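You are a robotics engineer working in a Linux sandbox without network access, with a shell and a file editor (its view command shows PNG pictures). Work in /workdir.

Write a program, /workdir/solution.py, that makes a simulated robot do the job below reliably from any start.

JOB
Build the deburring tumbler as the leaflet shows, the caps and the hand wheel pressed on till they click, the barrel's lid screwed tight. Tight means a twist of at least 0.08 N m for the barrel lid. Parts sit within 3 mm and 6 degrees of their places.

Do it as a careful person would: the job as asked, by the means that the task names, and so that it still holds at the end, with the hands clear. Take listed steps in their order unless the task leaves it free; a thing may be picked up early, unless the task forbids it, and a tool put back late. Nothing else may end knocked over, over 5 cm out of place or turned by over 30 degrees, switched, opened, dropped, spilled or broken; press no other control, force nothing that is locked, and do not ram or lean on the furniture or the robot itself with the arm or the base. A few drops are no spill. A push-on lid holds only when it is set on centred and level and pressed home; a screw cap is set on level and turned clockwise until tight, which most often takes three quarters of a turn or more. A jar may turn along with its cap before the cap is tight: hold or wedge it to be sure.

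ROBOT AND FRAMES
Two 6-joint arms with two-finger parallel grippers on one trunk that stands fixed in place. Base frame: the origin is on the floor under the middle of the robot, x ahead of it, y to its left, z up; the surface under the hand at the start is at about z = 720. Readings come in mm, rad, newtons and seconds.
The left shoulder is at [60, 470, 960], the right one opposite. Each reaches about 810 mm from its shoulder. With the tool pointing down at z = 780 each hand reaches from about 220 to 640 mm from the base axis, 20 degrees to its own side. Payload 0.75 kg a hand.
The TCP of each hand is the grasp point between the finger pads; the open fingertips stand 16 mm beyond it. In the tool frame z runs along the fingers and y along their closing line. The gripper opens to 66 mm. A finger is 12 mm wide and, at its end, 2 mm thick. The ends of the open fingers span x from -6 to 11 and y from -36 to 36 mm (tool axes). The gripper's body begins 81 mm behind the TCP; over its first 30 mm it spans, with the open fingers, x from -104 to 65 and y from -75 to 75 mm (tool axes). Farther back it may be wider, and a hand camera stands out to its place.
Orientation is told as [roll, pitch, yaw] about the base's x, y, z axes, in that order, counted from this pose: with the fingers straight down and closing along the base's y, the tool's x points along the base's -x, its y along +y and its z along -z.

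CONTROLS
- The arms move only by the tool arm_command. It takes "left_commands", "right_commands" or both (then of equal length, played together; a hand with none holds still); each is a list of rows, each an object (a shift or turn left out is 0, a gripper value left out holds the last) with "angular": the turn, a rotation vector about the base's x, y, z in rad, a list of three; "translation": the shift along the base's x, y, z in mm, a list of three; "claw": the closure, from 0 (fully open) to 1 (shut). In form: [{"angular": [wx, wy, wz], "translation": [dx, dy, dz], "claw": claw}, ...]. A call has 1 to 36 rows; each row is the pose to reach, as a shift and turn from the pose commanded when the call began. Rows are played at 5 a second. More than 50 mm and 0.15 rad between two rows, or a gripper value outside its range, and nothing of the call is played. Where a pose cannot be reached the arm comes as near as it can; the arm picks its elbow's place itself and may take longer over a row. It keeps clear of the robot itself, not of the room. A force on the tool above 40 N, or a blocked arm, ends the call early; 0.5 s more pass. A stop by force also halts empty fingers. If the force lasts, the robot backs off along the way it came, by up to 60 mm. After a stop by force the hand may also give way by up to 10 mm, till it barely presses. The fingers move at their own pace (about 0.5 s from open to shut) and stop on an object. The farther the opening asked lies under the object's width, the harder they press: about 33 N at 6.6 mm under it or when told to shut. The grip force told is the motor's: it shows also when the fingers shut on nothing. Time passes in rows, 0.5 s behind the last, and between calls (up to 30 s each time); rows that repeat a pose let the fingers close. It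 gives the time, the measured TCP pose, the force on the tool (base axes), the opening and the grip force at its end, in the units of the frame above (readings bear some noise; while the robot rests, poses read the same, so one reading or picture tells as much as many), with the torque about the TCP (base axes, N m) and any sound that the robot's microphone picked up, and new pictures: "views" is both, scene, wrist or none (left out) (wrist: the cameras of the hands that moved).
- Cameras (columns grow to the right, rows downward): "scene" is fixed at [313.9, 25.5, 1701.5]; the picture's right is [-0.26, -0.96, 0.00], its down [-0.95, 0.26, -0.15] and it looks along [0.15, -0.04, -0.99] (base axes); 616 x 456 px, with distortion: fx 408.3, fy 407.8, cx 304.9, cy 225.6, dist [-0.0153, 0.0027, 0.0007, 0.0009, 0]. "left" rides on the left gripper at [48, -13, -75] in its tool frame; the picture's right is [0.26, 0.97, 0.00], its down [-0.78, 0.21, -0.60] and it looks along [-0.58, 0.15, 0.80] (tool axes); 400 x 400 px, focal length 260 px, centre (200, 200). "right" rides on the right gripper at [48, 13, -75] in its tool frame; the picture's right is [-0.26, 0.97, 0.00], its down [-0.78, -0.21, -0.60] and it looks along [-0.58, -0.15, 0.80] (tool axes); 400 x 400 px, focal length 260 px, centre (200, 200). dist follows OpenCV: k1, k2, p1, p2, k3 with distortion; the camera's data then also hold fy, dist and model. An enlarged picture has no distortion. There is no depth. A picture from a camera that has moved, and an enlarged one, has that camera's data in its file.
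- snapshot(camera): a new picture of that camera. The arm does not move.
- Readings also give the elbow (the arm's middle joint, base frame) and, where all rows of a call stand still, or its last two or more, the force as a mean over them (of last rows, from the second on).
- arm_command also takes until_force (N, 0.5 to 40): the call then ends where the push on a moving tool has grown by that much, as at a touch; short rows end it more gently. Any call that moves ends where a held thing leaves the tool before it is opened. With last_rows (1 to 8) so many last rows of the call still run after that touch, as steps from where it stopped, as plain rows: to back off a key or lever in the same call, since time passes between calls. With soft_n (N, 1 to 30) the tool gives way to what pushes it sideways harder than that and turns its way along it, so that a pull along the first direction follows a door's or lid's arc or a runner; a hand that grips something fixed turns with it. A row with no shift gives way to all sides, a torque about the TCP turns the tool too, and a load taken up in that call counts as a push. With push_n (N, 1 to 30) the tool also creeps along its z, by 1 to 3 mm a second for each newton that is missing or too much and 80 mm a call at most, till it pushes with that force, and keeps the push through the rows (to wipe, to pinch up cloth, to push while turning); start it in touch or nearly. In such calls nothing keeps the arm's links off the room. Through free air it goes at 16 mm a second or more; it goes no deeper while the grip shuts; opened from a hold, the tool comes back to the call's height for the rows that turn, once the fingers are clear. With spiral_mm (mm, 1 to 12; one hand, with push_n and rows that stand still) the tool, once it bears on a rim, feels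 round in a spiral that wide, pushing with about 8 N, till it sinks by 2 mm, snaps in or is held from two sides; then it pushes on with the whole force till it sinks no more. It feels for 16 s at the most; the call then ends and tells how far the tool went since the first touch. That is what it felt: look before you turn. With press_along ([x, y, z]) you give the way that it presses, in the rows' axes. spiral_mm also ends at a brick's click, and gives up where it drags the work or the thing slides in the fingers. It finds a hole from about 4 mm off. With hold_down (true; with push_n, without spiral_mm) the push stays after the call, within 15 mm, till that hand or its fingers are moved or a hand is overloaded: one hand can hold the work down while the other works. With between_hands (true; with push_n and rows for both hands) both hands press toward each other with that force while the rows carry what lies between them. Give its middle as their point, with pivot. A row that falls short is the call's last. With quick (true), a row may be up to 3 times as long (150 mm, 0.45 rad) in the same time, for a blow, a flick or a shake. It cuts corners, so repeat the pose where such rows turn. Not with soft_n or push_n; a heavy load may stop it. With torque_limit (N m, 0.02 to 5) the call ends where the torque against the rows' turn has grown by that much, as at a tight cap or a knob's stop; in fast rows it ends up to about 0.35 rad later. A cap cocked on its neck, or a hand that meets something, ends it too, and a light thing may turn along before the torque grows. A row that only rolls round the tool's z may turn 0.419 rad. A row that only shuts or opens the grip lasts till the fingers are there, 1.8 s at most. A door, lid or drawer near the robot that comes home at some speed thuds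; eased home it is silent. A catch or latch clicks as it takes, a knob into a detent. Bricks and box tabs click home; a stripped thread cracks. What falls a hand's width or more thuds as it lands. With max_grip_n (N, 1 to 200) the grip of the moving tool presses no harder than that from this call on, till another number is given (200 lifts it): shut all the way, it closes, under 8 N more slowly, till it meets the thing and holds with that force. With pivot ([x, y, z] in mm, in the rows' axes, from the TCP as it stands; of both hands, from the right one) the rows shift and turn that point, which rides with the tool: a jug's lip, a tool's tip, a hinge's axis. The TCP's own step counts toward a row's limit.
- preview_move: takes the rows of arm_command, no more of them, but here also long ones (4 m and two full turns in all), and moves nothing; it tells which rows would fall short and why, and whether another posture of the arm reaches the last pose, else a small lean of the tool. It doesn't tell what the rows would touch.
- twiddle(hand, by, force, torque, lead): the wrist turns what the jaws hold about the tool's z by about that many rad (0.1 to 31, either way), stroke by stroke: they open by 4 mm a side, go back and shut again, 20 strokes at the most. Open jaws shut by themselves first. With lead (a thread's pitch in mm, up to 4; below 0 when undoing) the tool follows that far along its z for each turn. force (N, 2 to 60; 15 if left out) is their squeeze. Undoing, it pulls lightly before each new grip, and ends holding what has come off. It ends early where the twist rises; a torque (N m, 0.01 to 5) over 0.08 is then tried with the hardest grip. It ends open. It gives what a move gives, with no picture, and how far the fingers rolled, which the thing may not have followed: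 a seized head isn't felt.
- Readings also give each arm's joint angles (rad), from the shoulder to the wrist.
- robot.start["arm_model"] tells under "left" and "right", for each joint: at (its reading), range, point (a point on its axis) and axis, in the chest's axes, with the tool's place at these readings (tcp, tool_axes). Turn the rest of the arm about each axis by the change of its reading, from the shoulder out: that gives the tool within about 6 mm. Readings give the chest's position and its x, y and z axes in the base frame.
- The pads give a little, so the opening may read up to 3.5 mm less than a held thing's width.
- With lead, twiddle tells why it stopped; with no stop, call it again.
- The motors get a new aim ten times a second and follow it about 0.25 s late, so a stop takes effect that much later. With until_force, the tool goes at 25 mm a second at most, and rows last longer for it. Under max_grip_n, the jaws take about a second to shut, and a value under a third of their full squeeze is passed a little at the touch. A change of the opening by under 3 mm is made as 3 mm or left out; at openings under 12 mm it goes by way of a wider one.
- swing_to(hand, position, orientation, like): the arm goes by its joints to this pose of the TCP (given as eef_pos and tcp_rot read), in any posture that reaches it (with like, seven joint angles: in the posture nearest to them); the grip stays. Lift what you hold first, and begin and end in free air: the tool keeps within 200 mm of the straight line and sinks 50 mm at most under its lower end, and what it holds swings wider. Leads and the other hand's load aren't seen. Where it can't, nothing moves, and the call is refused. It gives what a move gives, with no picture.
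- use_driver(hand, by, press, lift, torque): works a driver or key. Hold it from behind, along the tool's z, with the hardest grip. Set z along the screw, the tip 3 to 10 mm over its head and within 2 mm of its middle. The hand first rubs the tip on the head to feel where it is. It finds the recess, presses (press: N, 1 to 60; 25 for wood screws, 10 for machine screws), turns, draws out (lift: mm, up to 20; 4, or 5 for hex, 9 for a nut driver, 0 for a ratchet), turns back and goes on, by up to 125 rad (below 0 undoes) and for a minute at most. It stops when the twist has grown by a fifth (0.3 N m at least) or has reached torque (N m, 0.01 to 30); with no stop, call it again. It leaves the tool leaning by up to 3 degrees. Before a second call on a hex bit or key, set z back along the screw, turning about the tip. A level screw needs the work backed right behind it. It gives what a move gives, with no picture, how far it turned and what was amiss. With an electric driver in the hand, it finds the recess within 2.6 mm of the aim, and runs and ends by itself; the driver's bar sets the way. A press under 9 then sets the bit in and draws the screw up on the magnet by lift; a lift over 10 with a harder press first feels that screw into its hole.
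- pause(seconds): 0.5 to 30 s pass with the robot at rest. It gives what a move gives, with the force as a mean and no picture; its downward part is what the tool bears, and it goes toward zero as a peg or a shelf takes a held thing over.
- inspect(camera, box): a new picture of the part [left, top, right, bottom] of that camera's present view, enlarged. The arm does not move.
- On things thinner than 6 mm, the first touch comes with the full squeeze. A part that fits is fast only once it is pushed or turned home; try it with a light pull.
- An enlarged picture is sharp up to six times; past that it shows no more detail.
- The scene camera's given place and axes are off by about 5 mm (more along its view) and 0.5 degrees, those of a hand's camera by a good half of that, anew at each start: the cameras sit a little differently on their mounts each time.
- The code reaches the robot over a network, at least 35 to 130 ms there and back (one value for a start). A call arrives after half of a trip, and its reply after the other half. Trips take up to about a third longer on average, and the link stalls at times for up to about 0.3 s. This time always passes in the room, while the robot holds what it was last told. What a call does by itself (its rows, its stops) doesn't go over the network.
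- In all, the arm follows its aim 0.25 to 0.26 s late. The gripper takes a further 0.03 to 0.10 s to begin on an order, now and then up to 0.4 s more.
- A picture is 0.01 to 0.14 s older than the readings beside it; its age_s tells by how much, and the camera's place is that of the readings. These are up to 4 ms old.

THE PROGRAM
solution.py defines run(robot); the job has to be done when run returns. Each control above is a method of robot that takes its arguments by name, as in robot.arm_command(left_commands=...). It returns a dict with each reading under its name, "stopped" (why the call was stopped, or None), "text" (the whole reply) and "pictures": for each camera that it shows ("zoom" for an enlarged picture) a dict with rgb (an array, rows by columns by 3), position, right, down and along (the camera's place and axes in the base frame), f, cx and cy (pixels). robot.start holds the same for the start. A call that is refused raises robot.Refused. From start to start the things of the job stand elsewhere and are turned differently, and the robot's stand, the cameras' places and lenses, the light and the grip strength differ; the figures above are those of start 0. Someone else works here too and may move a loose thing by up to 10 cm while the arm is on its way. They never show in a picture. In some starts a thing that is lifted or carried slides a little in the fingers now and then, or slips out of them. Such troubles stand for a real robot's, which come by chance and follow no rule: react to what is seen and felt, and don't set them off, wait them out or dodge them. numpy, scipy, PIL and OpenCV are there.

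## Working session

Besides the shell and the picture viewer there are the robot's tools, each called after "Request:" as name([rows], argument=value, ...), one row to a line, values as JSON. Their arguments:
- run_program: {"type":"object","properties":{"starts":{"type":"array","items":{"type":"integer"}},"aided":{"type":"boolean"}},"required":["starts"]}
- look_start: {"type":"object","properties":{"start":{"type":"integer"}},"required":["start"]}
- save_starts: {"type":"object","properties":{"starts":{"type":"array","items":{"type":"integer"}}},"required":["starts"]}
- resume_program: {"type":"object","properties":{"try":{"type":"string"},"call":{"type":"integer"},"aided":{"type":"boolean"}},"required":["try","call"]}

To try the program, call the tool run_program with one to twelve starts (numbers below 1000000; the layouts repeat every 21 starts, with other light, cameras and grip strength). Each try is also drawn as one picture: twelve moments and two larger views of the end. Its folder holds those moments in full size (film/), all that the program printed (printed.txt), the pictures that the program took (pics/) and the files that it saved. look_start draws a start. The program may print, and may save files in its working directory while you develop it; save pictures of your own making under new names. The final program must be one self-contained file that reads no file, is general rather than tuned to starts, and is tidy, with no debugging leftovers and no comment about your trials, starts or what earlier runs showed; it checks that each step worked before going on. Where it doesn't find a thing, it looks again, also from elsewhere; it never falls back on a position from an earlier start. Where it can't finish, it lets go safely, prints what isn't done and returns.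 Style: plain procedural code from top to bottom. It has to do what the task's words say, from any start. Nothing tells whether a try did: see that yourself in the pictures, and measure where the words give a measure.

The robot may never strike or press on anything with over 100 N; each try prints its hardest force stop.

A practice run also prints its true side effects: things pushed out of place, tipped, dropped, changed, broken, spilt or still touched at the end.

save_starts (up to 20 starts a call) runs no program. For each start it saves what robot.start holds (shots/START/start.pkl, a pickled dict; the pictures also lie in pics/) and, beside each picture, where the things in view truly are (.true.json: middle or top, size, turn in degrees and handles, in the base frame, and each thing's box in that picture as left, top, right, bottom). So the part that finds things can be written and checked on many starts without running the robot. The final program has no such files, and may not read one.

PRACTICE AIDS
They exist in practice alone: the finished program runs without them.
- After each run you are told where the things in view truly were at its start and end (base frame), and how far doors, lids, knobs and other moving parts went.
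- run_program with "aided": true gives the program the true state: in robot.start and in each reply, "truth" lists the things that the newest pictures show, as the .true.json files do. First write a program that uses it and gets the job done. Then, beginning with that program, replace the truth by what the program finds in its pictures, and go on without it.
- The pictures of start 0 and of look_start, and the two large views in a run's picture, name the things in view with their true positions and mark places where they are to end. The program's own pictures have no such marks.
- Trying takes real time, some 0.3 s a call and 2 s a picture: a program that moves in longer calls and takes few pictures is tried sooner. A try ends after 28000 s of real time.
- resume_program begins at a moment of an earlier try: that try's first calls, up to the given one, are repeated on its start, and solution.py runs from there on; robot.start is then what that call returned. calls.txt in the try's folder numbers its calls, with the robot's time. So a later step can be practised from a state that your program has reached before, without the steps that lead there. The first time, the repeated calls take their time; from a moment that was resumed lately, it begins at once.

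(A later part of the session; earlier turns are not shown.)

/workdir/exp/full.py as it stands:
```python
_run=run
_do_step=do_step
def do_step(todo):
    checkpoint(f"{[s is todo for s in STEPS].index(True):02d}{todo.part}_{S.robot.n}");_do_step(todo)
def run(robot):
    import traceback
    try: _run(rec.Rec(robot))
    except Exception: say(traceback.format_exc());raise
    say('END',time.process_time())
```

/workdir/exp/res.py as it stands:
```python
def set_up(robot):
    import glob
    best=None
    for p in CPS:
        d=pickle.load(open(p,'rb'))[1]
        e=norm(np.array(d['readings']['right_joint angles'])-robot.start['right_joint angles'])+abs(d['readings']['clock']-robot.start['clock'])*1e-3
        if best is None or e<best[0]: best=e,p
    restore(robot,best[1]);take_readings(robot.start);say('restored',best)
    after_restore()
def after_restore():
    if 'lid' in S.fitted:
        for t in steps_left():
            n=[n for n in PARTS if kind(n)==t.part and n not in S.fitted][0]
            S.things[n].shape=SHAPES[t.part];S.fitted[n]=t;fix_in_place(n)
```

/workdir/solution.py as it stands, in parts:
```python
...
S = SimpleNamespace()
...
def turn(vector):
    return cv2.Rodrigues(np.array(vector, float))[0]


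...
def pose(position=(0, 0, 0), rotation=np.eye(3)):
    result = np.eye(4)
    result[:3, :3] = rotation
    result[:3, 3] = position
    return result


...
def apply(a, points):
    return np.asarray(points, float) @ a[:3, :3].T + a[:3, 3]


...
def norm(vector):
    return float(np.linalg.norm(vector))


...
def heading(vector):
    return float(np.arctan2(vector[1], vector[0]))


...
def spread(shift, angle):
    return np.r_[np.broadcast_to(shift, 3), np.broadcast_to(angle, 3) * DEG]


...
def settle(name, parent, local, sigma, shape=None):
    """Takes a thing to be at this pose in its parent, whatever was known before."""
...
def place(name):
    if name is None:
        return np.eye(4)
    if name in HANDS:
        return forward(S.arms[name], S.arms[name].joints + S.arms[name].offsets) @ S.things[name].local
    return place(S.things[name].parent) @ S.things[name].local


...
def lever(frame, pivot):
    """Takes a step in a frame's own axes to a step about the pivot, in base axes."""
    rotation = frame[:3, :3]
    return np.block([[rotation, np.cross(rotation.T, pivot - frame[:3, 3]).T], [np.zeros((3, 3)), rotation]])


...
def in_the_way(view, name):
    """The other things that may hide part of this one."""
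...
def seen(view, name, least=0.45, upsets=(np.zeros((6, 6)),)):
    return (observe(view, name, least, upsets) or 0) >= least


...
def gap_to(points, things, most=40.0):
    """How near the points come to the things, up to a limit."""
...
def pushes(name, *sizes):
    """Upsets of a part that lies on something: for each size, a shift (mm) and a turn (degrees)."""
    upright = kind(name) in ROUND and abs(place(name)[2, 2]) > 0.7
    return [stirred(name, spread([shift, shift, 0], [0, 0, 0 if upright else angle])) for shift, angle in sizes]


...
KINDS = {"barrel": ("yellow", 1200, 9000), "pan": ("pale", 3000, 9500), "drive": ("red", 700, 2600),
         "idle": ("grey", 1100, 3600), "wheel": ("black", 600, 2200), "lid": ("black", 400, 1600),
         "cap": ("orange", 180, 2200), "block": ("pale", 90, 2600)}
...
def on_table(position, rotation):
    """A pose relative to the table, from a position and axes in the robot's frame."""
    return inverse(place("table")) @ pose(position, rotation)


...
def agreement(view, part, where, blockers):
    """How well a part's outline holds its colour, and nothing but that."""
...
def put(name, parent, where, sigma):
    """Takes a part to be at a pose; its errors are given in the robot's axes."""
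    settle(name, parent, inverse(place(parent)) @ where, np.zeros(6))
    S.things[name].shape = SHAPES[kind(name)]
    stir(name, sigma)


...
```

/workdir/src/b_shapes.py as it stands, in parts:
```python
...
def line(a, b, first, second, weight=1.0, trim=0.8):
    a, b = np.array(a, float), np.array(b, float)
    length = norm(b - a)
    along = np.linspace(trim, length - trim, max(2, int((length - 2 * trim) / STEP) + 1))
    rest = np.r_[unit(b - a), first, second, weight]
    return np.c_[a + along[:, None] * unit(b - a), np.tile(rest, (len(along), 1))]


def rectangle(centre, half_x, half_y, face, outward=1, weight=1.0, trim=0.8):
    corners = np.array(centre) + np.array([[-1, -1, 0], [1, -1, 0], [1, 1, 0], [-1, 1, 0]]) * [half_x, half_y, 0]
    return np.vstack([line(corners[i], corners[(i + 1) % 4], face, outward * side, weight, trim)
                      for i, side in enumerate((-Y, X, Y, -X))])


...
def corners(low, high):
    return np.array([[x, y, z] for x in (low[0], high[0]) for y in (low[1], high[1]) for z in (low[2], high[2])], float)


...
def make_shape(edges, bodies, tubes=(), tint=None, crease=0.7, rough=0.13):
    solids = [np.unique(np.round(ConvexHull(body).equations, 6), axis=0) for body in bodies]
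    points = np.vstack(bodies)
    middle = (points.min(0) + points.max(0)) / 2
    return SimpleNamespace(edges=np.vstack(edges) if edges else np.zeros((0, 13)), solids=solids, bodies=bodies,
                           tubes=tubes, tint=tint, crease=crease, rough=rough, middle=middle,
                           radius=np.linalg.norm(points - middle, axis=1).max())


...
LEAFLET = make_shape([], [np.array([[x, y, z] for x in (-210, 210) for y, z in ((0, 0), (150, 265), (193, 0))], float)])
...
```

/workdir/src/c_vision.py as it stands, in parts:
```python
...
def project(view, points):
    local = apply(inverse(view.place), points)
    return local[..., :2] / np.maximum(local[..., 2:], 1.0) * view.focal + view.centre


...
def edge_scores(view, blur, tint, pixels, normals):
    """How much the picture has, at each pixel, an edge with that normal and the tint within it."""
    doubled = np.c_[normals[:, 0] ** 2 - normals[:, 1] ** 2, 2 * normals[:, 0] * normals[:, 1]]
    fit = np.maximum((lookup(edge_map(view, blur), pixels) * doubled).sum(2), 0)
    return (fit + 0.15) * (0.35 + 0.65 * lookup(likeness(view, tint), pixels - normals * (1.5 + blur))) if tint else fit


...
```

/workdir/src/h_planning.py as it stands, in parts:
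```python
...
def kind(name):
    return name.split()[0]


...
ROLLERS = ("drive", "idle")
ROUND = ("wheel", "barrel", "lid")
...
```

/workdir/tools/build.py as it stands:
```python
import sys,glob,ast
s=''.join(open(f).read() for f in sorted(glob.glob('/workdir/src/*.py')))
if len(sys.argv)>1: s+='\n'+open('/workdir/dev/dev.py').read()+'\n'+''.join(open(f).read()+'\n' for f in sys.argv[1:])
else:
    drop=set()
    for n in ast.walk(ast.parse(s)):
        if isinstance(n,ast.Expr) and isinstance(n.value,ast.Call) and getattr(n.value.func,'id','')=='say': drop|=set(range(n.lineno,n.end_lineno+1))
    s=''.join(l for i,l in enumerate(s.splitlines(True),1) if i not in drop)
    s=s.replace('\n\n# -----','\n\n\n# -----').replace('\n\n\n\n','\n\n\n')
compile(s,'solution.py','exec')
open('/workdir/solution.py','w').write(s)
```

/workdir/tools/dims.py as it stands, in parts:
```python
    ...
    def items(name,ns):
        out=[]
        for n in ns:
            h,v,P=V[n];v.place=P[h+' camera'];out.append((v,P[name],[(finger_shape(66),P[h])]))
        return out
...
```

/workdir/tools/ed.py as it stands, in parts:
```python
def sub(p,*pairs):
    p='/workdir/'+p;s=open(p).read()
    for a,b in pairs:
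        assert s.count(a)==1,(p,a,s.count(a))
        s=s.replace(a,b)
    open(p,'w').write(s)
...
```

```bash
cd /workdir && cat src/k_finding.py
```

```text
# ---------------------------------------------------------------- finding things

# For each kind of part: its colour, and the least and the most area that shows it from above.
KINDS = {"barrel": ("yellow", 1200, 9000), "pan": ("pale", 3000, 9500), "drive": ("red", 700, 2600),
         "idle": ("grey", 1100, 3600), "wheel": ("black", 600, 2200), "lid": ("black", 400, 1600),
         "cap": ("orange", 180, 2200), "block": ("pale", 90, 2600)}
ALIKE = {"wheel": "lid", "lid": "wheel"}
PARTS = ["barrel", "pan", "drive", "idle", "wheel", "lid"] + [f"{part} {n}" for part in ("cap", "block") for n in range(1, 5)]
WORK_AREA = corners([-400, -190, 0], [330, 200, 0])


def on_table(position, rotation):
    """A pose relative to the table, from a position and axes in the robot's frame."""
    return inverse(place("table")) @ pose(position, rotation)


def outline(view, shape, where):
    mask = np.zeros(view.image.shape[:2], np.uint8)
    for body in shape.bodies:
        points = apply(where, body)
        if apply(inverse(view.place), points)[:, 2].min() > 5:
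            cv2.fillConvexPoly(mask, cv2.convexHull(np.round(project(view, points) * 8).astype(np.int32)), 1, shift=3)
    return mask


def grown(mask, pixels):
    return cv2.dilate(mask, cv2.getStructuringElement(cv2.MORPH_ELLIPSE, (2 * int(pixels) + 1,) * 2))


def patches(view, mask, height):
    """The outline and the area of each patch of a mask, laid on a level over the table.  What is far off is left out."""
    result, steep = [], unit(rays(view, np.indices(mask.shape)[::-1].transpose(1, 2, 0)))[..., 2] < -0.3
    for contour in cv2.findContours((mask * steep).astype(np.uint8), cv2.RETR_EXTERNAL, cv2.CHAIN_APPROX_SIMPLE)[0]:
        if len(contour) > 3:
            points = on_level(view, contour[:, 0], place("table")[2, 3] + height)[:, :2].astype(np.float32)
            result.append((points, cv2.contourArea(points)))
    return sorted(result, key=lambda patch: -patch[1])


def balance_colours(view):
    """Judges a camera's colour cast by the wood around the base."""
    spots = np.array([[x, y, 0] for x in range(-260, 261, 10) for y in range(-160, 161, 10) if abs(x) > 110 or abs(y) > 80])
    view.place = place(view.camera + " camera")
    pixels = project(view, apply(place("base"), spots))
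    colours = lookup(cv2.blur(view.image, (3, 3)), pixels[in_frame(view, pixels)][None])[0] + 1
    colours = colours[colours[:, 1] > 0.6 * np.median(colours[:, 1])]
    factors = (WOOD / np.median(colours / colours[:, 1:2], axis=0)).astype(np.float32)
    S.balance[view.camera] = S.balance[view.camera] * factors
    view.image, view.maps = view.image * factors, {}


def scene_view(points=None):
    """A picture from the scene camera: all of its view, or the part that holds the points."""
    view = snapshot("scene") if points is None else close_up("scene", points)
    view.place = place("scene camera")
    return view


def base_view():
    return scene_view(apply(place("base"), corners([-110, -60, 0], [110, 60, 60])))


def arrow_at(view, spot):
    """How much a spot on the base looks like its arrow: yellow, with blue all round."""
    view.place = place(view.camera + " camera")
    middle_ring, outer_ring = (project(view, apply(place("base"), circle(radius, 20, (1, 0), (0, 1))[None, :, :3] + spot))
                               for radius in (2, 12))
    warm = 1 - lookup(likeness(view, "blue"), middle_ring) - lookup(likeness(view, "grey"), middle_ring)
    return max(warm.mean(), 0) * lookup(likeness(view, "blue"), outer_ring).mean() ** 2


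def find_base(view):
    """The base is the blue patch of its size.  An arrow marks its front side, which else is taken to face the robot."""
    view.place = place(view.camera + " camera")
    red, _, blue = cv2.split(cv2.GaussianBlur(view.image, (0, 0), 1.0) + 4)
    bluish = (blue - red) / (blue + red)
    for points, _ in patches(view, bluish > np.median(bluish) + 0.2, 20):
        centre, (length, width), angle = cv2.minAreaRect(points)
        if abs(max(length, width) - 180) > 22 or abs(min(length, width) - 116) > 20:
            continue
        frame = on_table([*centre, place("table")[2, 3]], turn(Z * (angle + 90 * (width > length)) * DEG))
        settle("base", "table", frame, spread([6, 6, 0.03], [0.03, 0.03, 3]), BASE)
        balance_colours(view)
        if view.camera == "scene":
            view = base_view()
        if not seen(view, "base", 0.4):
            return False
        facing = place("base")[:3, 1] @ unit(place("base")[:3, 3] - S.arms["left"].shoulder)
        if arrow_at(view, [-66, 43, 0]) > arrow_at(view, [66, -43, 0]) + 0.25 * facing:
            relabel("base", pose(rotation=turn(Z * np.pi)))
        return True
    return False


def seek_base():
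    """Looks for the base with the scene camera, and failing that with each hand's."""
    if find_base(scene_view()):
        return
    for hand, side in zip(HANDS, (0, -150)):
        found = view_from(hand, np.array([480, side, TABLE]), 0, 0, 320) and find_base(snapshot(hand))
        park(hand)
        if found:
            if hand not in S.calibrated:
                stir("base", spread([12, 12, 0], [0, 0, 2]))
            balance_colours(scene_view())
            observe(base_view(), "base")
            return
    raise Trouble("the base is not to be seen")


def sides(points):
    """Start, direction and length of the straight sides of a patch, which lies to their left."""
    ends = cv2.approxPolyDP(points, 7, True)[::int(np.sign(cv2.contourArea(points, True))), 0].astype(float)
    ends = np.c_[ends, np.full(len(ends), place("table")[2, 3])]
    return [(a, unit(b - a), norm(b - a)) for a, b in zip(ends, np.roll(ends, -1, axis=0))]


def find_edge(view):
    """Finds the table's edge before the left arm."""
    wood = cv2.morphologyEx((likeness(view, "wood") > 0.5).astype(np.uint8), cv2.MORPH_OPEN, np.ones((3, 3)))
    table = cv2.convexHull(patches(view, wood, 0)[0][0])
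    inward = place("base")[:3, 3] - S.arms["left"].shoulder
    start, along, _ = max(sides(table), key=lambda side: side[2] * (np.cross(Z, side[1]) @ inward))
    settle("edge", "table", on_table(start, turn(Z * heading(along))), np.zeros(6))


def find_leaflet(view, shortest):
    """Finds the leaflet by its foot: the nearest long side of a pale patch behind the base, with wood before it."""
    view.place, fronts = place(view.camera + " camera"), []
    for points, area in patches(view, likeness(view, "pale") > 0.5, 0):
        for start, along, length in sides(points) if area > 12000 else ():
            before = start + along * length * np.array([[0.25], [0.5], [0.75]]) - np.cross(Z, along) * 12
            behind = np.cross(Z, along) @ (start - place("base")[:3, 3])
            if shortest < length < 460 and 70 < behind < 330 and along @ place("edge")[:3, 0] > 0.8 \
                    and lookup(likeness(view, "wood"), project(view, before[None])).max() > 0.5:
                fronts.append((norm(before[1] - place("base")[:3, 3]), start, along, length))
    if fronts:
        _, start, along, length = min(fronts, key=lambda front: front[0])
        settle("leaflet", "table", on_table(start + along * max(length / 2, 202), turn(Z * heading(along))), np.zeros(6), LEAFLET)
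    return bool(fronts)


def find_surroundings():
    view = scene_view()
    find_edge(view)
    find_leaflet(view, 250)


def agreement(view, part, where, blockers):
    """How well a part's outline holds its colour, and nothing but that."""
    shape, tint = SHAPES[part], KINDS[part][0]
    colour = likeness(view, tint) if part != "drive" else np.maximum(likeness(view, tint), likeness(view, "grey"))
    inside = outline(view, shape, where)
    around = grown(inside, 3 * view.focal / norm(where[:3, 3] - view.place[:3, 3]) + 1) - inside
    clear = sum((outline(view, *blocker) for blocker in blockers), 0 * inside) == 0
    return float(colour[(inside > 0) & clear].sum() / (((inside > 0) & clear).sum() + 1)
                 - colour[(around > 0) & clear].sum() / (((around > 0) & clear).sum() + 1))


def blotches(view, part, blockers):
    """Middle, direction, area and length of each patch of a part's colour that lies outside the blockers."""
    taken = grown(sum(outline(view, *blocker) for blocker in blockers), 2)
    mask = ((likeness(view, KINDS[part][0]) > 0.4) & (taken == 0)).astype(np.uint8)
    result = []
    for points, area in patches(view, cv2.morphologyEx(mask, cv2.MORPH_CLOSE, np.ones((3, 3))), 20):
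        centre, (length, width), angle = cv2.minAreaRect(points)
        spot = np.r_[centre, place("table")[2, 3] + 20]
        if apply(inverse(place("edge")), spot)[1] > 0 and norm(spot - place("base")[:3, 3]) < 550:
            result.append((spot, (angle + 90 * (width > length)) * DEG, area, max(length, width)))
    return result


def likely_spots(view, part, blockers):
    """Middle and direction of the patches that have a part's size.  The idle roller may also lie beside the other."""
    (_, least, most), spots = KINDS[part], []
    for spot, direction, area, length in blotches(view, part, blockers):
        stretch = 1 / unit(view.place[:3, 3] - spot)[2] ** 2
        if least < area < most * stretch and length < (2.3 * SHAPES[part].radius + 10) * stretch:
            spots.append((spot, direction))
    if part == "idle" and "drive" in loose_parts():
        centre, along = place("drive")[:3, 3], place("drive")[:3, 2]
        spots += [(centre + side * np.cross(Z, along), heading(along)) for side in (50, -50)]
    return spots


def scene_view_of(spot, reach):
    return scene_view(spot + corners([-reach, -reach, 0], [reach, reach, 0]))


def fit_part(view, part, spot, direction, blockers):
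    """The score and the pose of a part that stands at a spot; a roller lies on its rest."""
    shape, options = SHAPES[part], []
    for yaw in {"drive": (0, 180), "block": range(0, 180, 15), "cap": range(0, 180, 15)}.get(part, (0,)):
        frame = pose(Z * (place("table")[2, 3] + 20 * (part in ROLLERS)), turn(Z * (direction + yaw * DEG)) @ RESTS[part][0])
        centre = apply(frame, shape.middle if part != "drive" else 0 * X)
        frame = shifted(frame, on_level(view, project(view, spot), centre[2]) - centre)
        errors = lever(pose(apply(frame, shape.middle)), frame[:3, 3]) * spread([4, 4, 0.1], [0.1, 0.1, 0.1 if part in ROUND else 6])
        change, _, share, _ = match(view, shape, frame, errors @ errors.T, blockers)
        frame = nudged(frame, change)
        options.append((share + agreement(view, part, frame, blockers), frame))
    return max(options, key=lambda option: option[0])


def find_parts(names, overview):
    """Finds loose parts in a picture of the table.  Gives the names of those that it did not find."""
    camera = overview.camera
    overview.place = place(camera + " camera")
    missing = []
    for part in KINDS:
        wanted, radius = [name for name in names if kind(name) == part], SHAPES[part].radius
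        blockers = [(thing.shape, place(name)) for name, thing in S.things.items() if thing.shape and name not in ("rest", camera)]
        found = []
        for spot, direction in likely_spots(overview, part, blockers) if wanted else ():
            view = scene_view_of(spot, radius + 10) if camera == "scene" else overview
            near = [(shape, where) for shape, where in blockers
                    if norm(apply(where, shape.middle) - spot) < shape.radius + 3 * radius + 30]
            score, frame = fit_part(view, part, spot, direction, near)
            say(part, apply(inverse(place("base")), spot), score)
            if score > 1.0 and (part not in ALIKE or score > fit_part(view, ALIKE[part], spot, direction, near)[0]):
                found.append((score, frame, view))
        found.sort(key=lambda option: -option[0])
        for name, (_, frame, view) in zip(wanted, found):
            put(name, "table", frame, spread([4, 4, 0.3 if part in ROLLERS else 0.03], [0.03, 0.03, 4 * (part not in ROUND)]))
            observe(view, name)
        missing += wanted[len(found):]
    if "rest" not in S.things and set(ROLLERS) <= set(loose_parts()):
        drive, idle = S.things["drive"].local, S.things["idle"].local
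        rest = pose((drive[:3, 3] + idle[:3, 3]) * [0.5, 0.5, 0], turn(Z * heading(drive[:3, 2])))
        settle("rest", "table", rest, np.zeros(6), REST)
    return missing


def search_table(names):
    """Looks for loose parts with the hands' cameras.  Gives the names of those that it did not find."""
    for hand, x, y in (("left", -190, -60), ("right", 170, -60), ("right", 170, 90), ("right", -60, 60), ("left", 0, -120)):
        if names and view_from(hand, apply(place("base"), [x, y, 0]), 0, 0, 260):
            names = find_parts(names, hand_view(hand))
            park(hand)
    return names


def long_shaft(view):
    """How surely a picture shows the drive roller's long shaft at the end where it is thought to be, from -2 to 2."""
    observe(view, "drive")
    eye, vote = view.place[:3, 3], 0.0
    for end in (1, -1):
        axis = apply(place("drive"), np.arange(86, 101, 2)[:, None] * Z * end)
        across = unit(np.cross(axis[0] - eye, place("drive")[:3, 2]))
        pixels = project(view, np.array([axis, axis + 8 * across, axis - 8 * across]))
        steel, *beside = lookup(likeness(view, "grey"), pixels)
        in_sight = in_frame(view, pixels).all(0) & ~hidden(eye, axis, in_the_way(view, "drive"), 3)
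        vote += end * np.mean(in_sight * (steel * (1 - np.maximum(*beside)) - (1 - steel)))
    say("long shaft", view.camera, round(vote, 2))
    return vote


def orient_drive():
    """Makes sure which end of the drive roller is the long one."""
    vote = long_shaft(scene_view_of(place("drive")[:3, 3], 110))
    for hand, azimuth in (("right", 0.5), ("left", 0), ("right", -0.5)):
        if abs(vote) < 1.3 and view_from(hand, place("drive")[:3, 3], azimuth, 0, 260):
            vote += long_shaft(hand_view(hand))
            park(hand)
    if vote < 0:
        relabel("drive", pose(rotation=turn(X * np.pi)))


def put(name, parent, where, sigma):
    """Takes a part to be at a pose; its errors are given in the robot's axes."""
    settle(name, parent, inverse(place(parent)) @ where, np.zeros(6))
    S.things[name].shape = SHAPES[kind(name)]
    stir(name, sigma)


def forget(name):
    """Takes a part's place to be unknown.  Gives where it was last."""
    if name not in S.things:
        return place("base")[:3, 3]
    last = apply(place(name), SHAPES[kind(name)].middle)
    adopt(name, "table")
    S.things[name].shape = None
    return last


# ---------------------------------------------------------------- finding a part that has fallen

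def relief(name, spots):
    """The height of whatever else lies under each of the spots."""
    heights = np.full(spots.shape[:-1], place("table")[2, 3])
    for shape, back, _ in surroundings(name):
        for planes in shape.solids:
            normals = planes[:, :3] @ back[:3, :3]
            rise = np.where(abs(normals[:, 2]) < 1e-6, 1e-6, normals[:, 2])
            levels = -(spots @ normals[:, :2].T + planes[:, :3] @ back[:3, 3] + planes[:, 3]) / rise
            top, bottom = levels[..., rise > 0].min(-1), levels[..., rise < 0].max(-1)
            heights = np.where(top > bottom, np.maximum(heights, top), heights)
    return heights


def ways_to_lie(name, spot, rest, count):
    """Axes with which a part may lie flat or lean on something near a spot, each with the places of its middle."""
    shape, random = SHAPES[kind(name)], np.random.default_rng(0)
    half, flat = int(shape.radius) + 30, count // 8
    heights = relief(name, spot[:2] + np.mgrid[-half:half + 1, -half:half + 1].transpose(1, 2, 0))
    shifts = np.mgrid[-28:29:4, -28:29:4].reshape(2, -1).T
    points = np.vstack([cloud(shape)[::len(cloud(shape)) // 150 + 1], *shape.bodies]) - shape.middle
    for index in range(count):
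        tilt = np.r_[random.normal(size=2), 0] * min(0.3, 12 / shape.radius) * (index >= flat)
        rotation = turn(tilt) @ turn(Z * 2 * np.pi * (index + random.random() * (index >= flat)) / flat) @ rest
        turned = points @ rotation.T
        cells = shifts[:, None] + np.round(turned[:, :2]).astype(int) + half
        levels = (heights[cells[..., 0], cells[..., 1]] - turned[:, 2]).max(1)
        keep = (levels + turned[:, 2].min() > place("table")[2, 3] + 0.5) | (index < flat)
        if keep.any():
            yield rotation, np.c_[spot[:2] + shifts, levels][keep]


def resemblance(view, part, rotation, places):
    """How well a picture shows a part with these axes, for each place of its middle."""
    shape, centre = SHAPES[part], places.mean(0)
    rows = visible_edges(view, shape, pose(centre - rotation @ shape.middle, rotation), [], margin=-1000)
    points, tangents, inward, weight = (row[::len(row) // 60 + 1] for row in rows)
    normals = edge_geometry(view, points, tangents, inward, centre)[1]
    blur = round(2 * view.focal / norm(centre - view.place[:3, 3]))
    return edge_scores(view, blur, KINDS[part][0], project(view, points + (places - centre)[:, None]), normals) @ weight / weight.sum()


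def fit_fallen(views, part, frame):
    """The score and the pose of a part, fitted in several pictures from a guess."""
    shape, scores = SHAPES[part], []
    errors = lever(pose(apply(frame, shape.middle)), frame[:3, 3]) * spread(3, 2 + 100 / shape.radius)
    covariance = errors @ errors.T
    for view in views * 2:
        covariance = covariance + errors @ errors.T / 25
        change, evidence, share, _ = match(view, shape, frame, covariance, view.blockers)
        frame, covariance = nudged(frame, change), np.linalg.inv(np.linalg.inv(covariance) + evidence)
        scores.append(share + agreement(view, part, frame, view.fingers))
    return np.mean(scores[len(views):]), frame


def views_of(name):
    """Pictures of the spot where a part is thought to be, from the scene camera and from two sides."""
    spot, radius = middle(name), S.things[name].shape.radius
    views = [scene_view_of(spot, radius + 70)]
    views[0].blockers, views[0].fingers = in_the_way(views[0], name), []
    for hand in sorted(HANDS, key=lambda hand: norm(spot - S.arms[hand].shoulder)):
        for azimuth in (0.6, -0.6):
            if len(views) < 3 and view_from(hand, spot, azimuth, 0, 170 + radius / 2):
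                view = hand_view(hand)
                observe(view, "base")
                view.place, view.blockers = place(hand + " camera"), in_the_way(view, name)
                view.fingers = [(finger_shape(S.arms[hand].width), place(hand))]
                views.append(view)
        park(hand)
    return views


def lay_to_rest(name, frame):
    """Takes a part to lie in a pose, or flat on the table if it nearly does so."""
    part, rotation, sigma = kind(name), frame[:3, :3], spread(1.5, 3)
    centre = apply(frame, SHAPES[part].middle)
    if part in ROUND + ROLLERS:
        rotation = rotation @ turn(Z * np.arctan2(rotation[2, 1], rotation[2, 0]))
    frame = pose(centre - rotation @ SHAPES[part].middle, rotation)
    for up in [side * axis for axis in np.eye(3) for side in (1, -1) if angle_between(rotation @ axis * side, Z) < 9 * DEG]:
        flat = shifted(resting(part, turn_onto(rotation @ up, Z) @ rotation), [*centre[:2], place("table")[2, 3]])
        if centre[2] - apply(flat, SHAPES[part].middle)[2] < 3:
            frame, sigma = flat, spread([1.5, 1.5, 0.03], [0.03, 0.03, 3])
    put(name, "table", frame, sigma)


def track_down(name, last):
    """Finds a part however it lies, beginning near where it was last.  Tells whether it found it."""
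    part, shape, best = kind(name), SHAPES[kind(name)], (0.0, None)
    family = {"pale", "grey", "black"} if KINDS[part][0] in ("pale", "grey", "black") else {KINDS[part][0]}
    known = [(thing.shape, place(other)) for other, thing in S.things.items() if thing.shape and other != "base"
             and (KINDS[kind(other)][0] in family if other in PARTS else other != "rest" or part not in ROLLERS)]
    spots = [spot for spot, _, area, _ in blotches(scene_view(apply(place("base"), WORK_AREA)), part, known)
             if KINDS[part][1] / 2 < area < KINDS[part][2] * 1.5]
    for spot in sorted(spots, key=lambda spot: norm(spot - last))[:3] + [np.r_[last[:2], place("table")[2, 3] + 20]]:
        put(name, "table", pose(spot - shape.middle), np.zeros(6))
        try:
            views = views_of(name)
        finally:
            forget(name)
        for rest in RESTS[part]:
            guesses = []
            for rotation, places in ways_to_lie(name, spot, rest, 1600 // len(RESTS[part])):
                scores = sum(resemblance(view, part, rotation, places) for view in views)
                guesses.append((scores.max(), pose(places[scores.argmax()] - rotation @ shape.middle, rotation)))
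            guesses.sort(key=lambda guess: -guess[0])
            fits = [fit_fallen(views, part, frame) for _, frame in guesses[:20 // len(RESTS[part])]]
            say("track", name, len(views), round(guesses[0][0], 2), [round(fit[0], 2) for fit in fits])
            best = max([best] + fits, key=lambda fit: fit[0])
        if best[0] > 1.25:
            break
    if best[0] > 1.0:
        lay_to_rest(name, best[1])
        say("tracked", name, round(best[0], 2), inbase(name), true(name))
    return best[0] > 1.0
```

```bash
cd /workdir && grep -n "\bplace\b\|\bspread\b" src/c_vision.py | grep -v "^[0-9]*:.*view.place[^,]*$" | cut -c1-170; grep -n "trim" src/b_shapes.py | cut -c1-150; grep -n "\bstep(" src/*.py dev/*.py exp/full.py exp/res.py| cut -c1-60; awk 'length>125{print FILENAME":"FNR": "$0}' src/*.py | grep -v "say(" | cut -c1-190
```

```text
17:                           place=pose(picture["position"], axes))
21:    local = apply(inverse(view.place), points)
28:    return local @ view.place[:3, :3].T
33:    return view.place[:3, 3] + along * (height - view.place[2, 3]) / along[..., 2:]
96:    for shape, place in blockers:
97:        back = inverse(place)
109:def visible_edges(view, shape, place, blockers, margin=4):
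111:    eye = apply(inverse(place), view.place[:3, 3])
114:        spread = np.arccos(min(1.0, radius / max(np.hypot(eye[0], eye[1]), 1e-6)))
116:            angle = heading(eye) + side * spread
125:    points = apply(place, rows[:, :3])
127:    keep &= (points - view.place[:3, 3]) @ view.place[:3, 2] > 20
128:    keep[keep] = ~hidden(view.place[:3, 3], points[keep], [(shape, place)], -0.35)
129:    keep[keep] = ~hidden(view.place[:3, 3], points[keep], blockers, 0.6)
130:    rotation = place[:3, :3].T
136:    local = apply(inverse(view.place), points)
138:    axes = view.place[:3, :3].T
153:def search(view, shape, place, covariance, blockers):
155:    points, tangents, inward, weight = visible_edges(view, shape, place, blockers, margin=-10)
159:    pixels, normals, _, motion = edge_geometry(view, points[some], tangents[some], inward[some], place[:3, 3])
163:    _, spread, ways = np.linalg.svd(np.einsum("ni,nij->nj", normals, motion) @ root * np.sqrt(weight)[:, None],
165:    if spread[0] < 0.7:
170:    trials = random.normal(size=(int(np.clip(60 * spread[0] ** 1.5, 300, 4000)), 6)) * 1.25
172:    levels = [blur for blur in BLURS[::-1] if blur < max(spread[0] / 1.5, 1.5)]
177:        reach = np.minimum(jitter * blur / np.maximum(spread, 1e-6), 0.6)
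182:def match(view, shape, place, covariance, blockers=()):
183:    """Fits a shape's edges.  Gives the step from place, the evidence as a matrix, and the share of edges found."""
184:    step = search(view, shape, place, covariance, blockers)
189:        now = nudged(place, step)
219:        step = difference(nudged(now, change), place)
8:def line(a, b, first, second, weight=1.0, trim=0.8):
11:    along = np.linspace(trim, length - trim, max(2, int((length - 2 * trim) / STEP) + 1))
16:def rectangle(centre, half_x, half_y, face, outward=1, weight=1.0, trim=0.8):
18:    return np.vstack([line(corners[i], corners[(i + 1) % 4], face, outward * side, weight, trim)
111:    edges = [rectangle([0, 0, top], length, width, Z, trim=4), rectangle([0, 0, 0.5], length, width, -Z, weight=0.3, trim=4)]
135:     rectangle([0, 0, 20], 52.7, 29.7, Z, -1, trim=4)]
136:    + [rectangle([x, y, 20], 8.55, 12.55, Z, -1, trim=1.5) for x, y in SOCKETS],
src/l_job.py:4:def step(part, goal, fit, opening, way=Z, han
src/l_job.py:11:    step("pan", pose([0, 0, 10]), sink_pan, 
src/l_job.py:12:    *[step("block", pose([x, y, 10]), sink_b
src/l_job.py:13:    step("drive", shifted(LYING, [0, -21, 47
src/l_job.py:14:    step("idle", shifted(LYING, [0, 21, 47.4
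src/l_job.py:15:    *[step("cap", pose([x, y, 47]), click_ca
src/l_job.py:16:    step("wheel", pose([91, -21, 47.3], turn
src/l_job.py:17:    step("barrel", BARREL, lay_barrel, 66, c
src/l_job.py:18:    step("lid", LID, screw_lid, 48, -X, "lef
src/h_planning.py:189:                 spots.append((abs(x) / 30 - room, spot, [stage for stage in stages if gap_to(apply(stage, points), things, 9) > 8]))
src/k_finding.py:9: PARTS = ["barrel", "pan", "drive", "idle", "wheel", "lid"] + [f"{part} {n}" for part in ("cap", "block") for n in range(1, 5)]
src/k_finding.py:140:         settle("leaflet", "table", on_table(start + along * max(length / 2, 202), turn(Z * heading(along))), np.zeros(6), LEAFLET)
src/k_finding.py:198:         errors = lever(pose(apply(frame, shape.middle)), frame[:3, 3]) * spread([4, 4, 0.1], [0.1, 0.1, 0.1 if part in ROUND else 6])
src/k_finding.py:212:         blockers = [(thing.shape, place(name)) for name, thing in S.things.items() if thing.shape and name not in ("rest", camera)]
src/k_finding.py:224:             put(name, "table", frame, spread([4, 4, 0.3 if part in ROLLERS else 0.03], [0.03, 0.03, 4 * (part not in ROUND)]))
src/k_finding.py:326:     return edge_scores(view, blur, KINDS[part][0], project(view, points + (places - centre)[:, None]), normals) @ weight / weight.sum()
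src/l_job.py:155:     return seen(view, name, 0.5, pushes(name, (1.5, 2))) and agreement(view, kind(name), place(name), in_the_way(view, name)) > 0.3
```

```bash
cd /workdir && cat > /tmp/e.py <<'EOF'
import re
exec(open('/workdir/tools/ed.py').read())
def rx(f,*pairs):
    s=open(f).read()
    for a,b in pairs: s=re.sub(a,b,s)
    open(f,'w').write(s)
rx('src/c_vision.py',(r'(?<![.\w])place\b(?!=)(?!, the evidence)','where'),(r'(?<![.\w])spread\b','extent'),('from place, the evidence','from its pose, the evidence'))
rx('src/b_shapes.py',(r'\btrim\b','inset'))
rx('src/l_job.py',(r'(?<![\w.])step\(','stage('))
sub('src/l_job.py',('def stage(','def job_step('))
rx('src/l_job.py',(r'(?<![\w.])stage\(','job_step('))
sub('src/b_shapes.py',('    corners = np.array(centre)','    points = np.array(centre)'),('line(corners[i], corners[(i + 1) % 4]','line(points[i], points[(i + 1) % 4]'),
('''    middle = (points.min(0) + points.max(0)) / 2''','''    centre = (points.min(0) + points.max(0)) / 2'''),('middle=middle,','middle=centre,'),('np.linalg.norm(points - middle, axis=1)','np.linalg.norm(points - centre, axis=1)'),
('''    edges = [rectangle([0, 0, top], length, width, Z, inset=4), rectangle([0, 0, 0.5], length, width, -Z, weight=0.3, inset=4)]''',
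'''    edges = [rectangle([0, 0, top], length, width, Z, inset=4),
             rectangle([0, 0, 0.5], length, width, -Z, weight=0.3, inset=4)]'''))
sub('src/h_planning.py',('''                spots.append((abs(x) / 30 - room, spot, [stage for stage in stages if gap_to(apply(stage, points), things, 9) > 8]))
''','''                stages = [stage for stage in stages if gap_to(apply(stage, points), things, 9) > 8]
                spots.append((abs(x) / 30 - room, spot, stages))
'''))
sub('src/k_finding.py',
('''PARTS = ["barrel", "pan", "drive", "idle", "wheel", "lid"] + [f"{part} {n}" for part in ("cap", "block") for n in range(1, 5)]
''','''PARTS = ["barrel", "pan", "drive", "idle", "wheel", "lid"] \\
    + [f"{part} {n}" for part in ("cap", "block") for n in range(1, 5)]
'''),
('''        settle("leaflet", "table", on_table(start + along * max(length / 2, 202), turn(Z * heading(along))), np.zeros(6), LEAFLET)
''','''        foot = on_table(start + along * max(length / 2, 202), turn(Z * heading(along)))
        settle("leaflet", "table", foot, np.zeros(6), LEAFLET)
'''),
('''        errors = lever(pose(apply(frame, shape.middle)), frame[:3, 3]) * spread([4, 4, 0.1], [0.1, 0.1, 0.1 if part in ROUND else 6])
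''','''        sigma = spread([4, 4, 0.1], [0.1, 0.1, 0.1 if part in ROUND else 6])
        errors = lever(pose(apply(frame, shape.middle)), frame[:3, 3]) * sigma
'''),
('''        blockers = [(thing.shape, place(name)) for name, thing in S.things.items() if thing.shape and name not in ("rest", camera)]
''','''        blockers = [(thing.shape, place(name)) for name, thing in S.things.items()
                    if thing.shape and name not in ("rest", camera)]
'''),
('''        for name, (_, frame, view) in zip(wanted, found):
            put(name, "table", frame, spread([4, 4, 0.3 if part in ROLLERS else 0.03], [0.03, 0.03, 4 * (part not in ROUND)]))
''','''        sigma = spread([4, 4, 0.3 if part in ROLLERS else 0.03], [0.03, 0.03, 4 * (part not in ROUND)])
        for name, (_, frame, view) in zip(wanted, found):
            put(name, "table", frame, sigma)
'''),
('''    return edge_scores(view, blur, KINDS[part][0], project(view, points + (places - centre)[:, None]), normals) @ weight / weight.sum()
''','''    pixels = project(view, points + (places - centre)[:, None])
    return edge_scores(view, blur, KINDS[part][0], pixels, normals) @ weight / weight.sum()
'''))
sub('src/l_job.py',('''    return seen(view, name, 0.5, pushes(name, (1.5, 2))) and agreement(view, kind(name), place(name), in_the_way(view, name)) > 0.3
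''','''    return seen(view, name, 0.5, pushes(name, (1.5, 2))) \\
        and agreement(view, kind(name), place(name), in_the_way(view, name)) > 0.3
'''))
EOF
python3 /tmp/e.py; diff bak/src_2300/c_vision.py src/c_vision.py | grep "^>" | cut -c1-150; python3 tools/build.py && python3 tools/lint.py; grep -n "job_step" solution.py | cut -c1-140; awk 'length>122{print FNR": "length}' solution.py | wc -l; grep -n "extent" bak/src_2300/c_vision.py; grep -n "\bwhere\b" bak/src_2300/c_vision.py | cut -c1-120
```

```text
>     for shape, where in blockers:
>         back = inverse(where)
> def visible_edges(view, shape, where, blockers, margin=4):
>     eye = apply(inverse(where), view.place[:3, 3])
>         extent = np.arccos(min(1.0, radius / max(np.hypot(eye[0], eye[1]), 1e-6)))
>             angle = heading(eye) + side * extent
>     points = apply(where, rows[:, :3])
>     keep[keep] = ~hidden(view.place[:3, 3], points[keep], [(shape, where)], -0.35)
>     rotation = where[:3, :3].T
> def search(view, shape, where, covariance, blockers):
>     points, tangents, inward, weight = visible_edges(view, shape, where, blockers, margin=-10)
>     pixels, normals, _, motion = edge_geometry(view, points[some], tangents[some], inward[some], where[:3, 3])
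>     _, extent, ways = np.linalg.svd(np.einsum("ni,nij->nj", normals, motion) @ root * np.sqrt(weight)[:, None],
>     if extent[0] < 0.7:
>     trials = random.normal(size=(int(np.clip(60 * extent[0] ** 1.5, 300, 4000)), 6)) * 1.25
>     levels = [blur for blur in BLURS[::-1] if blur < max(extent[0] / 1.5, 1.5)]
>         reach = np.minimum(jitter * blur / np.maximum(extent, 1e-6), 0.6)
> def match(view, shape, where, covariance, blockers=()):
>     """Fits a shape's edges.  Gives the step from its pose, the evidence as a matrix, and the share of edges found."""
>     step = search(view, shape, where, covariance, blockers)
>         now = nudged(where, step)
>         step = difference(nudged(now, change), where)
unused top: ['run']
long lines [] lines 2498
2276:def job_step(part, goal, fit, opening, way=Z, hand="right", coming=None):
2283:    job_step("pan", pose([0, 0, 10]), sink_pan, 66),
2284:    *[job_step("block", pose([x, y, 10]), sink_block, 30) for x, y in SOCKETS[::-1]],
2285:    job_step("drive", shifted(LYING, [0, -21, 47.4]), lay_roller, 26),
2286:    job_step("idle", shifted(LYING, [0, 21, 47.4]), lay_roller, 26),
2287:    *[job_step("cap", pose([x, y, 47]), click_cap, 36) for x, y in SOCKETS],
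2288:    job_step("wheel", pose([91, -21, 47.3], turn(X * np.pi) @ LYING[:3, :3]), push_wheel, 54, X),
2289:    job_step("barrel", BARREL, lay_barrel, 66, coming=swivelled(BARREL, [0, 0, 66], SLANT)),
2290:    job_step("lid", LID, screw_lid, 48, -X, "left", shifted(LID, [-10, 0, 4]))]
13
102:            cut = a / np.where(abs(a - b) < 1e-9, 1e-9, a - b)
103:            enter = np.where((a > 0) & (b <= 0), cut, 0).max(1)
104:            leave = np.where((a <= 0) & (b > 0), cut, 1).min(1)
122:    inward = -np.where((first < second)[:, None], rows[:, 6:9], rows[:, 9:12])
123:    weight = rows[:, 12] * np.where(np.minimum(first, second) > 0.05, shape.crease, 1.0)
141:    normals *= np.where(np.einsum("ni,nij,nj->n", normals, slope, inward) > 0, -1, 1)[:, None]
```

```bash
cd /workdir && cp -r src bak/src_2400 && cp solution.py bak/solution_final1.py && sed -n 1,106p src/g_room.py | grep -n '"""\|#' | cut -c1-150; grep -n "#" solution.py | grep -v "# -----" | cut -c1-140
```

```text
2:# ---------------------------------------------------------------- keeping clear of things
5:    """Points all over a shape's surface."""
25:    """Shape, inverse pose and middle of everything that does not move with this hand."""
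31:    """How near the points come to the things, up to a limit."""
43:    """How far the points keep above the table, or beyond its near edge."""
49:    """The room around the fingers and around the rest of the hand, in a pose of the tool."""
60:    """Goes to a pose in free air, on the lowest arc that keeps clear of everything."""
90:    """Takes a hand out of the way, and out of the scene camera's sight of the table."""
98:    """The tool's pose, with these axes, whose camera looks straight at the point."""
104:    """Joints for a pose well within reach, or None."""
89:# A shape has points on its edges (position, tangent, the normals of both faces, weight), round
90:# walls about its z axis, and convex solids that hide what lies behind them.
546:# Each thing has a pose relative to its parent: the table, the base, or a hand.  One Kalman filter holds
547:# the errors of all these poses (in each thing's own axes) and the offsets of the arms' joints.  The scene
548:# camera counts as part of the table, so that what it shows is only as sure to the arms as its own place.
776:# A joint moves only when its aim leads it by its friction's worth, so each aim is set ahead by that much.
1117:# The ways a part can lie, the one in which it is taken for fitting first.
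1122:# The lines along which a part can be gripped from all round: height on its axis, azimuth of the hand, width.
1546:# A part is lowered leaning and a little beside its place, so that one edge dips in.  It is then slid along till
1547:# that edge meets its wall, where the rest follows.  Shifts, leans (degrees) and forces are in the base's axes.
1734:# The left hand holds the lid still, and the right hand turns the barrel into it, stroke by stroke.  Meanwhile the
1735:# barrel is kept just clear of the rollers, since a push down on it wedges them apart and tips the blocks.
1872:# For each kind of part: its colour, and the least and the most area that shows it from above.
```

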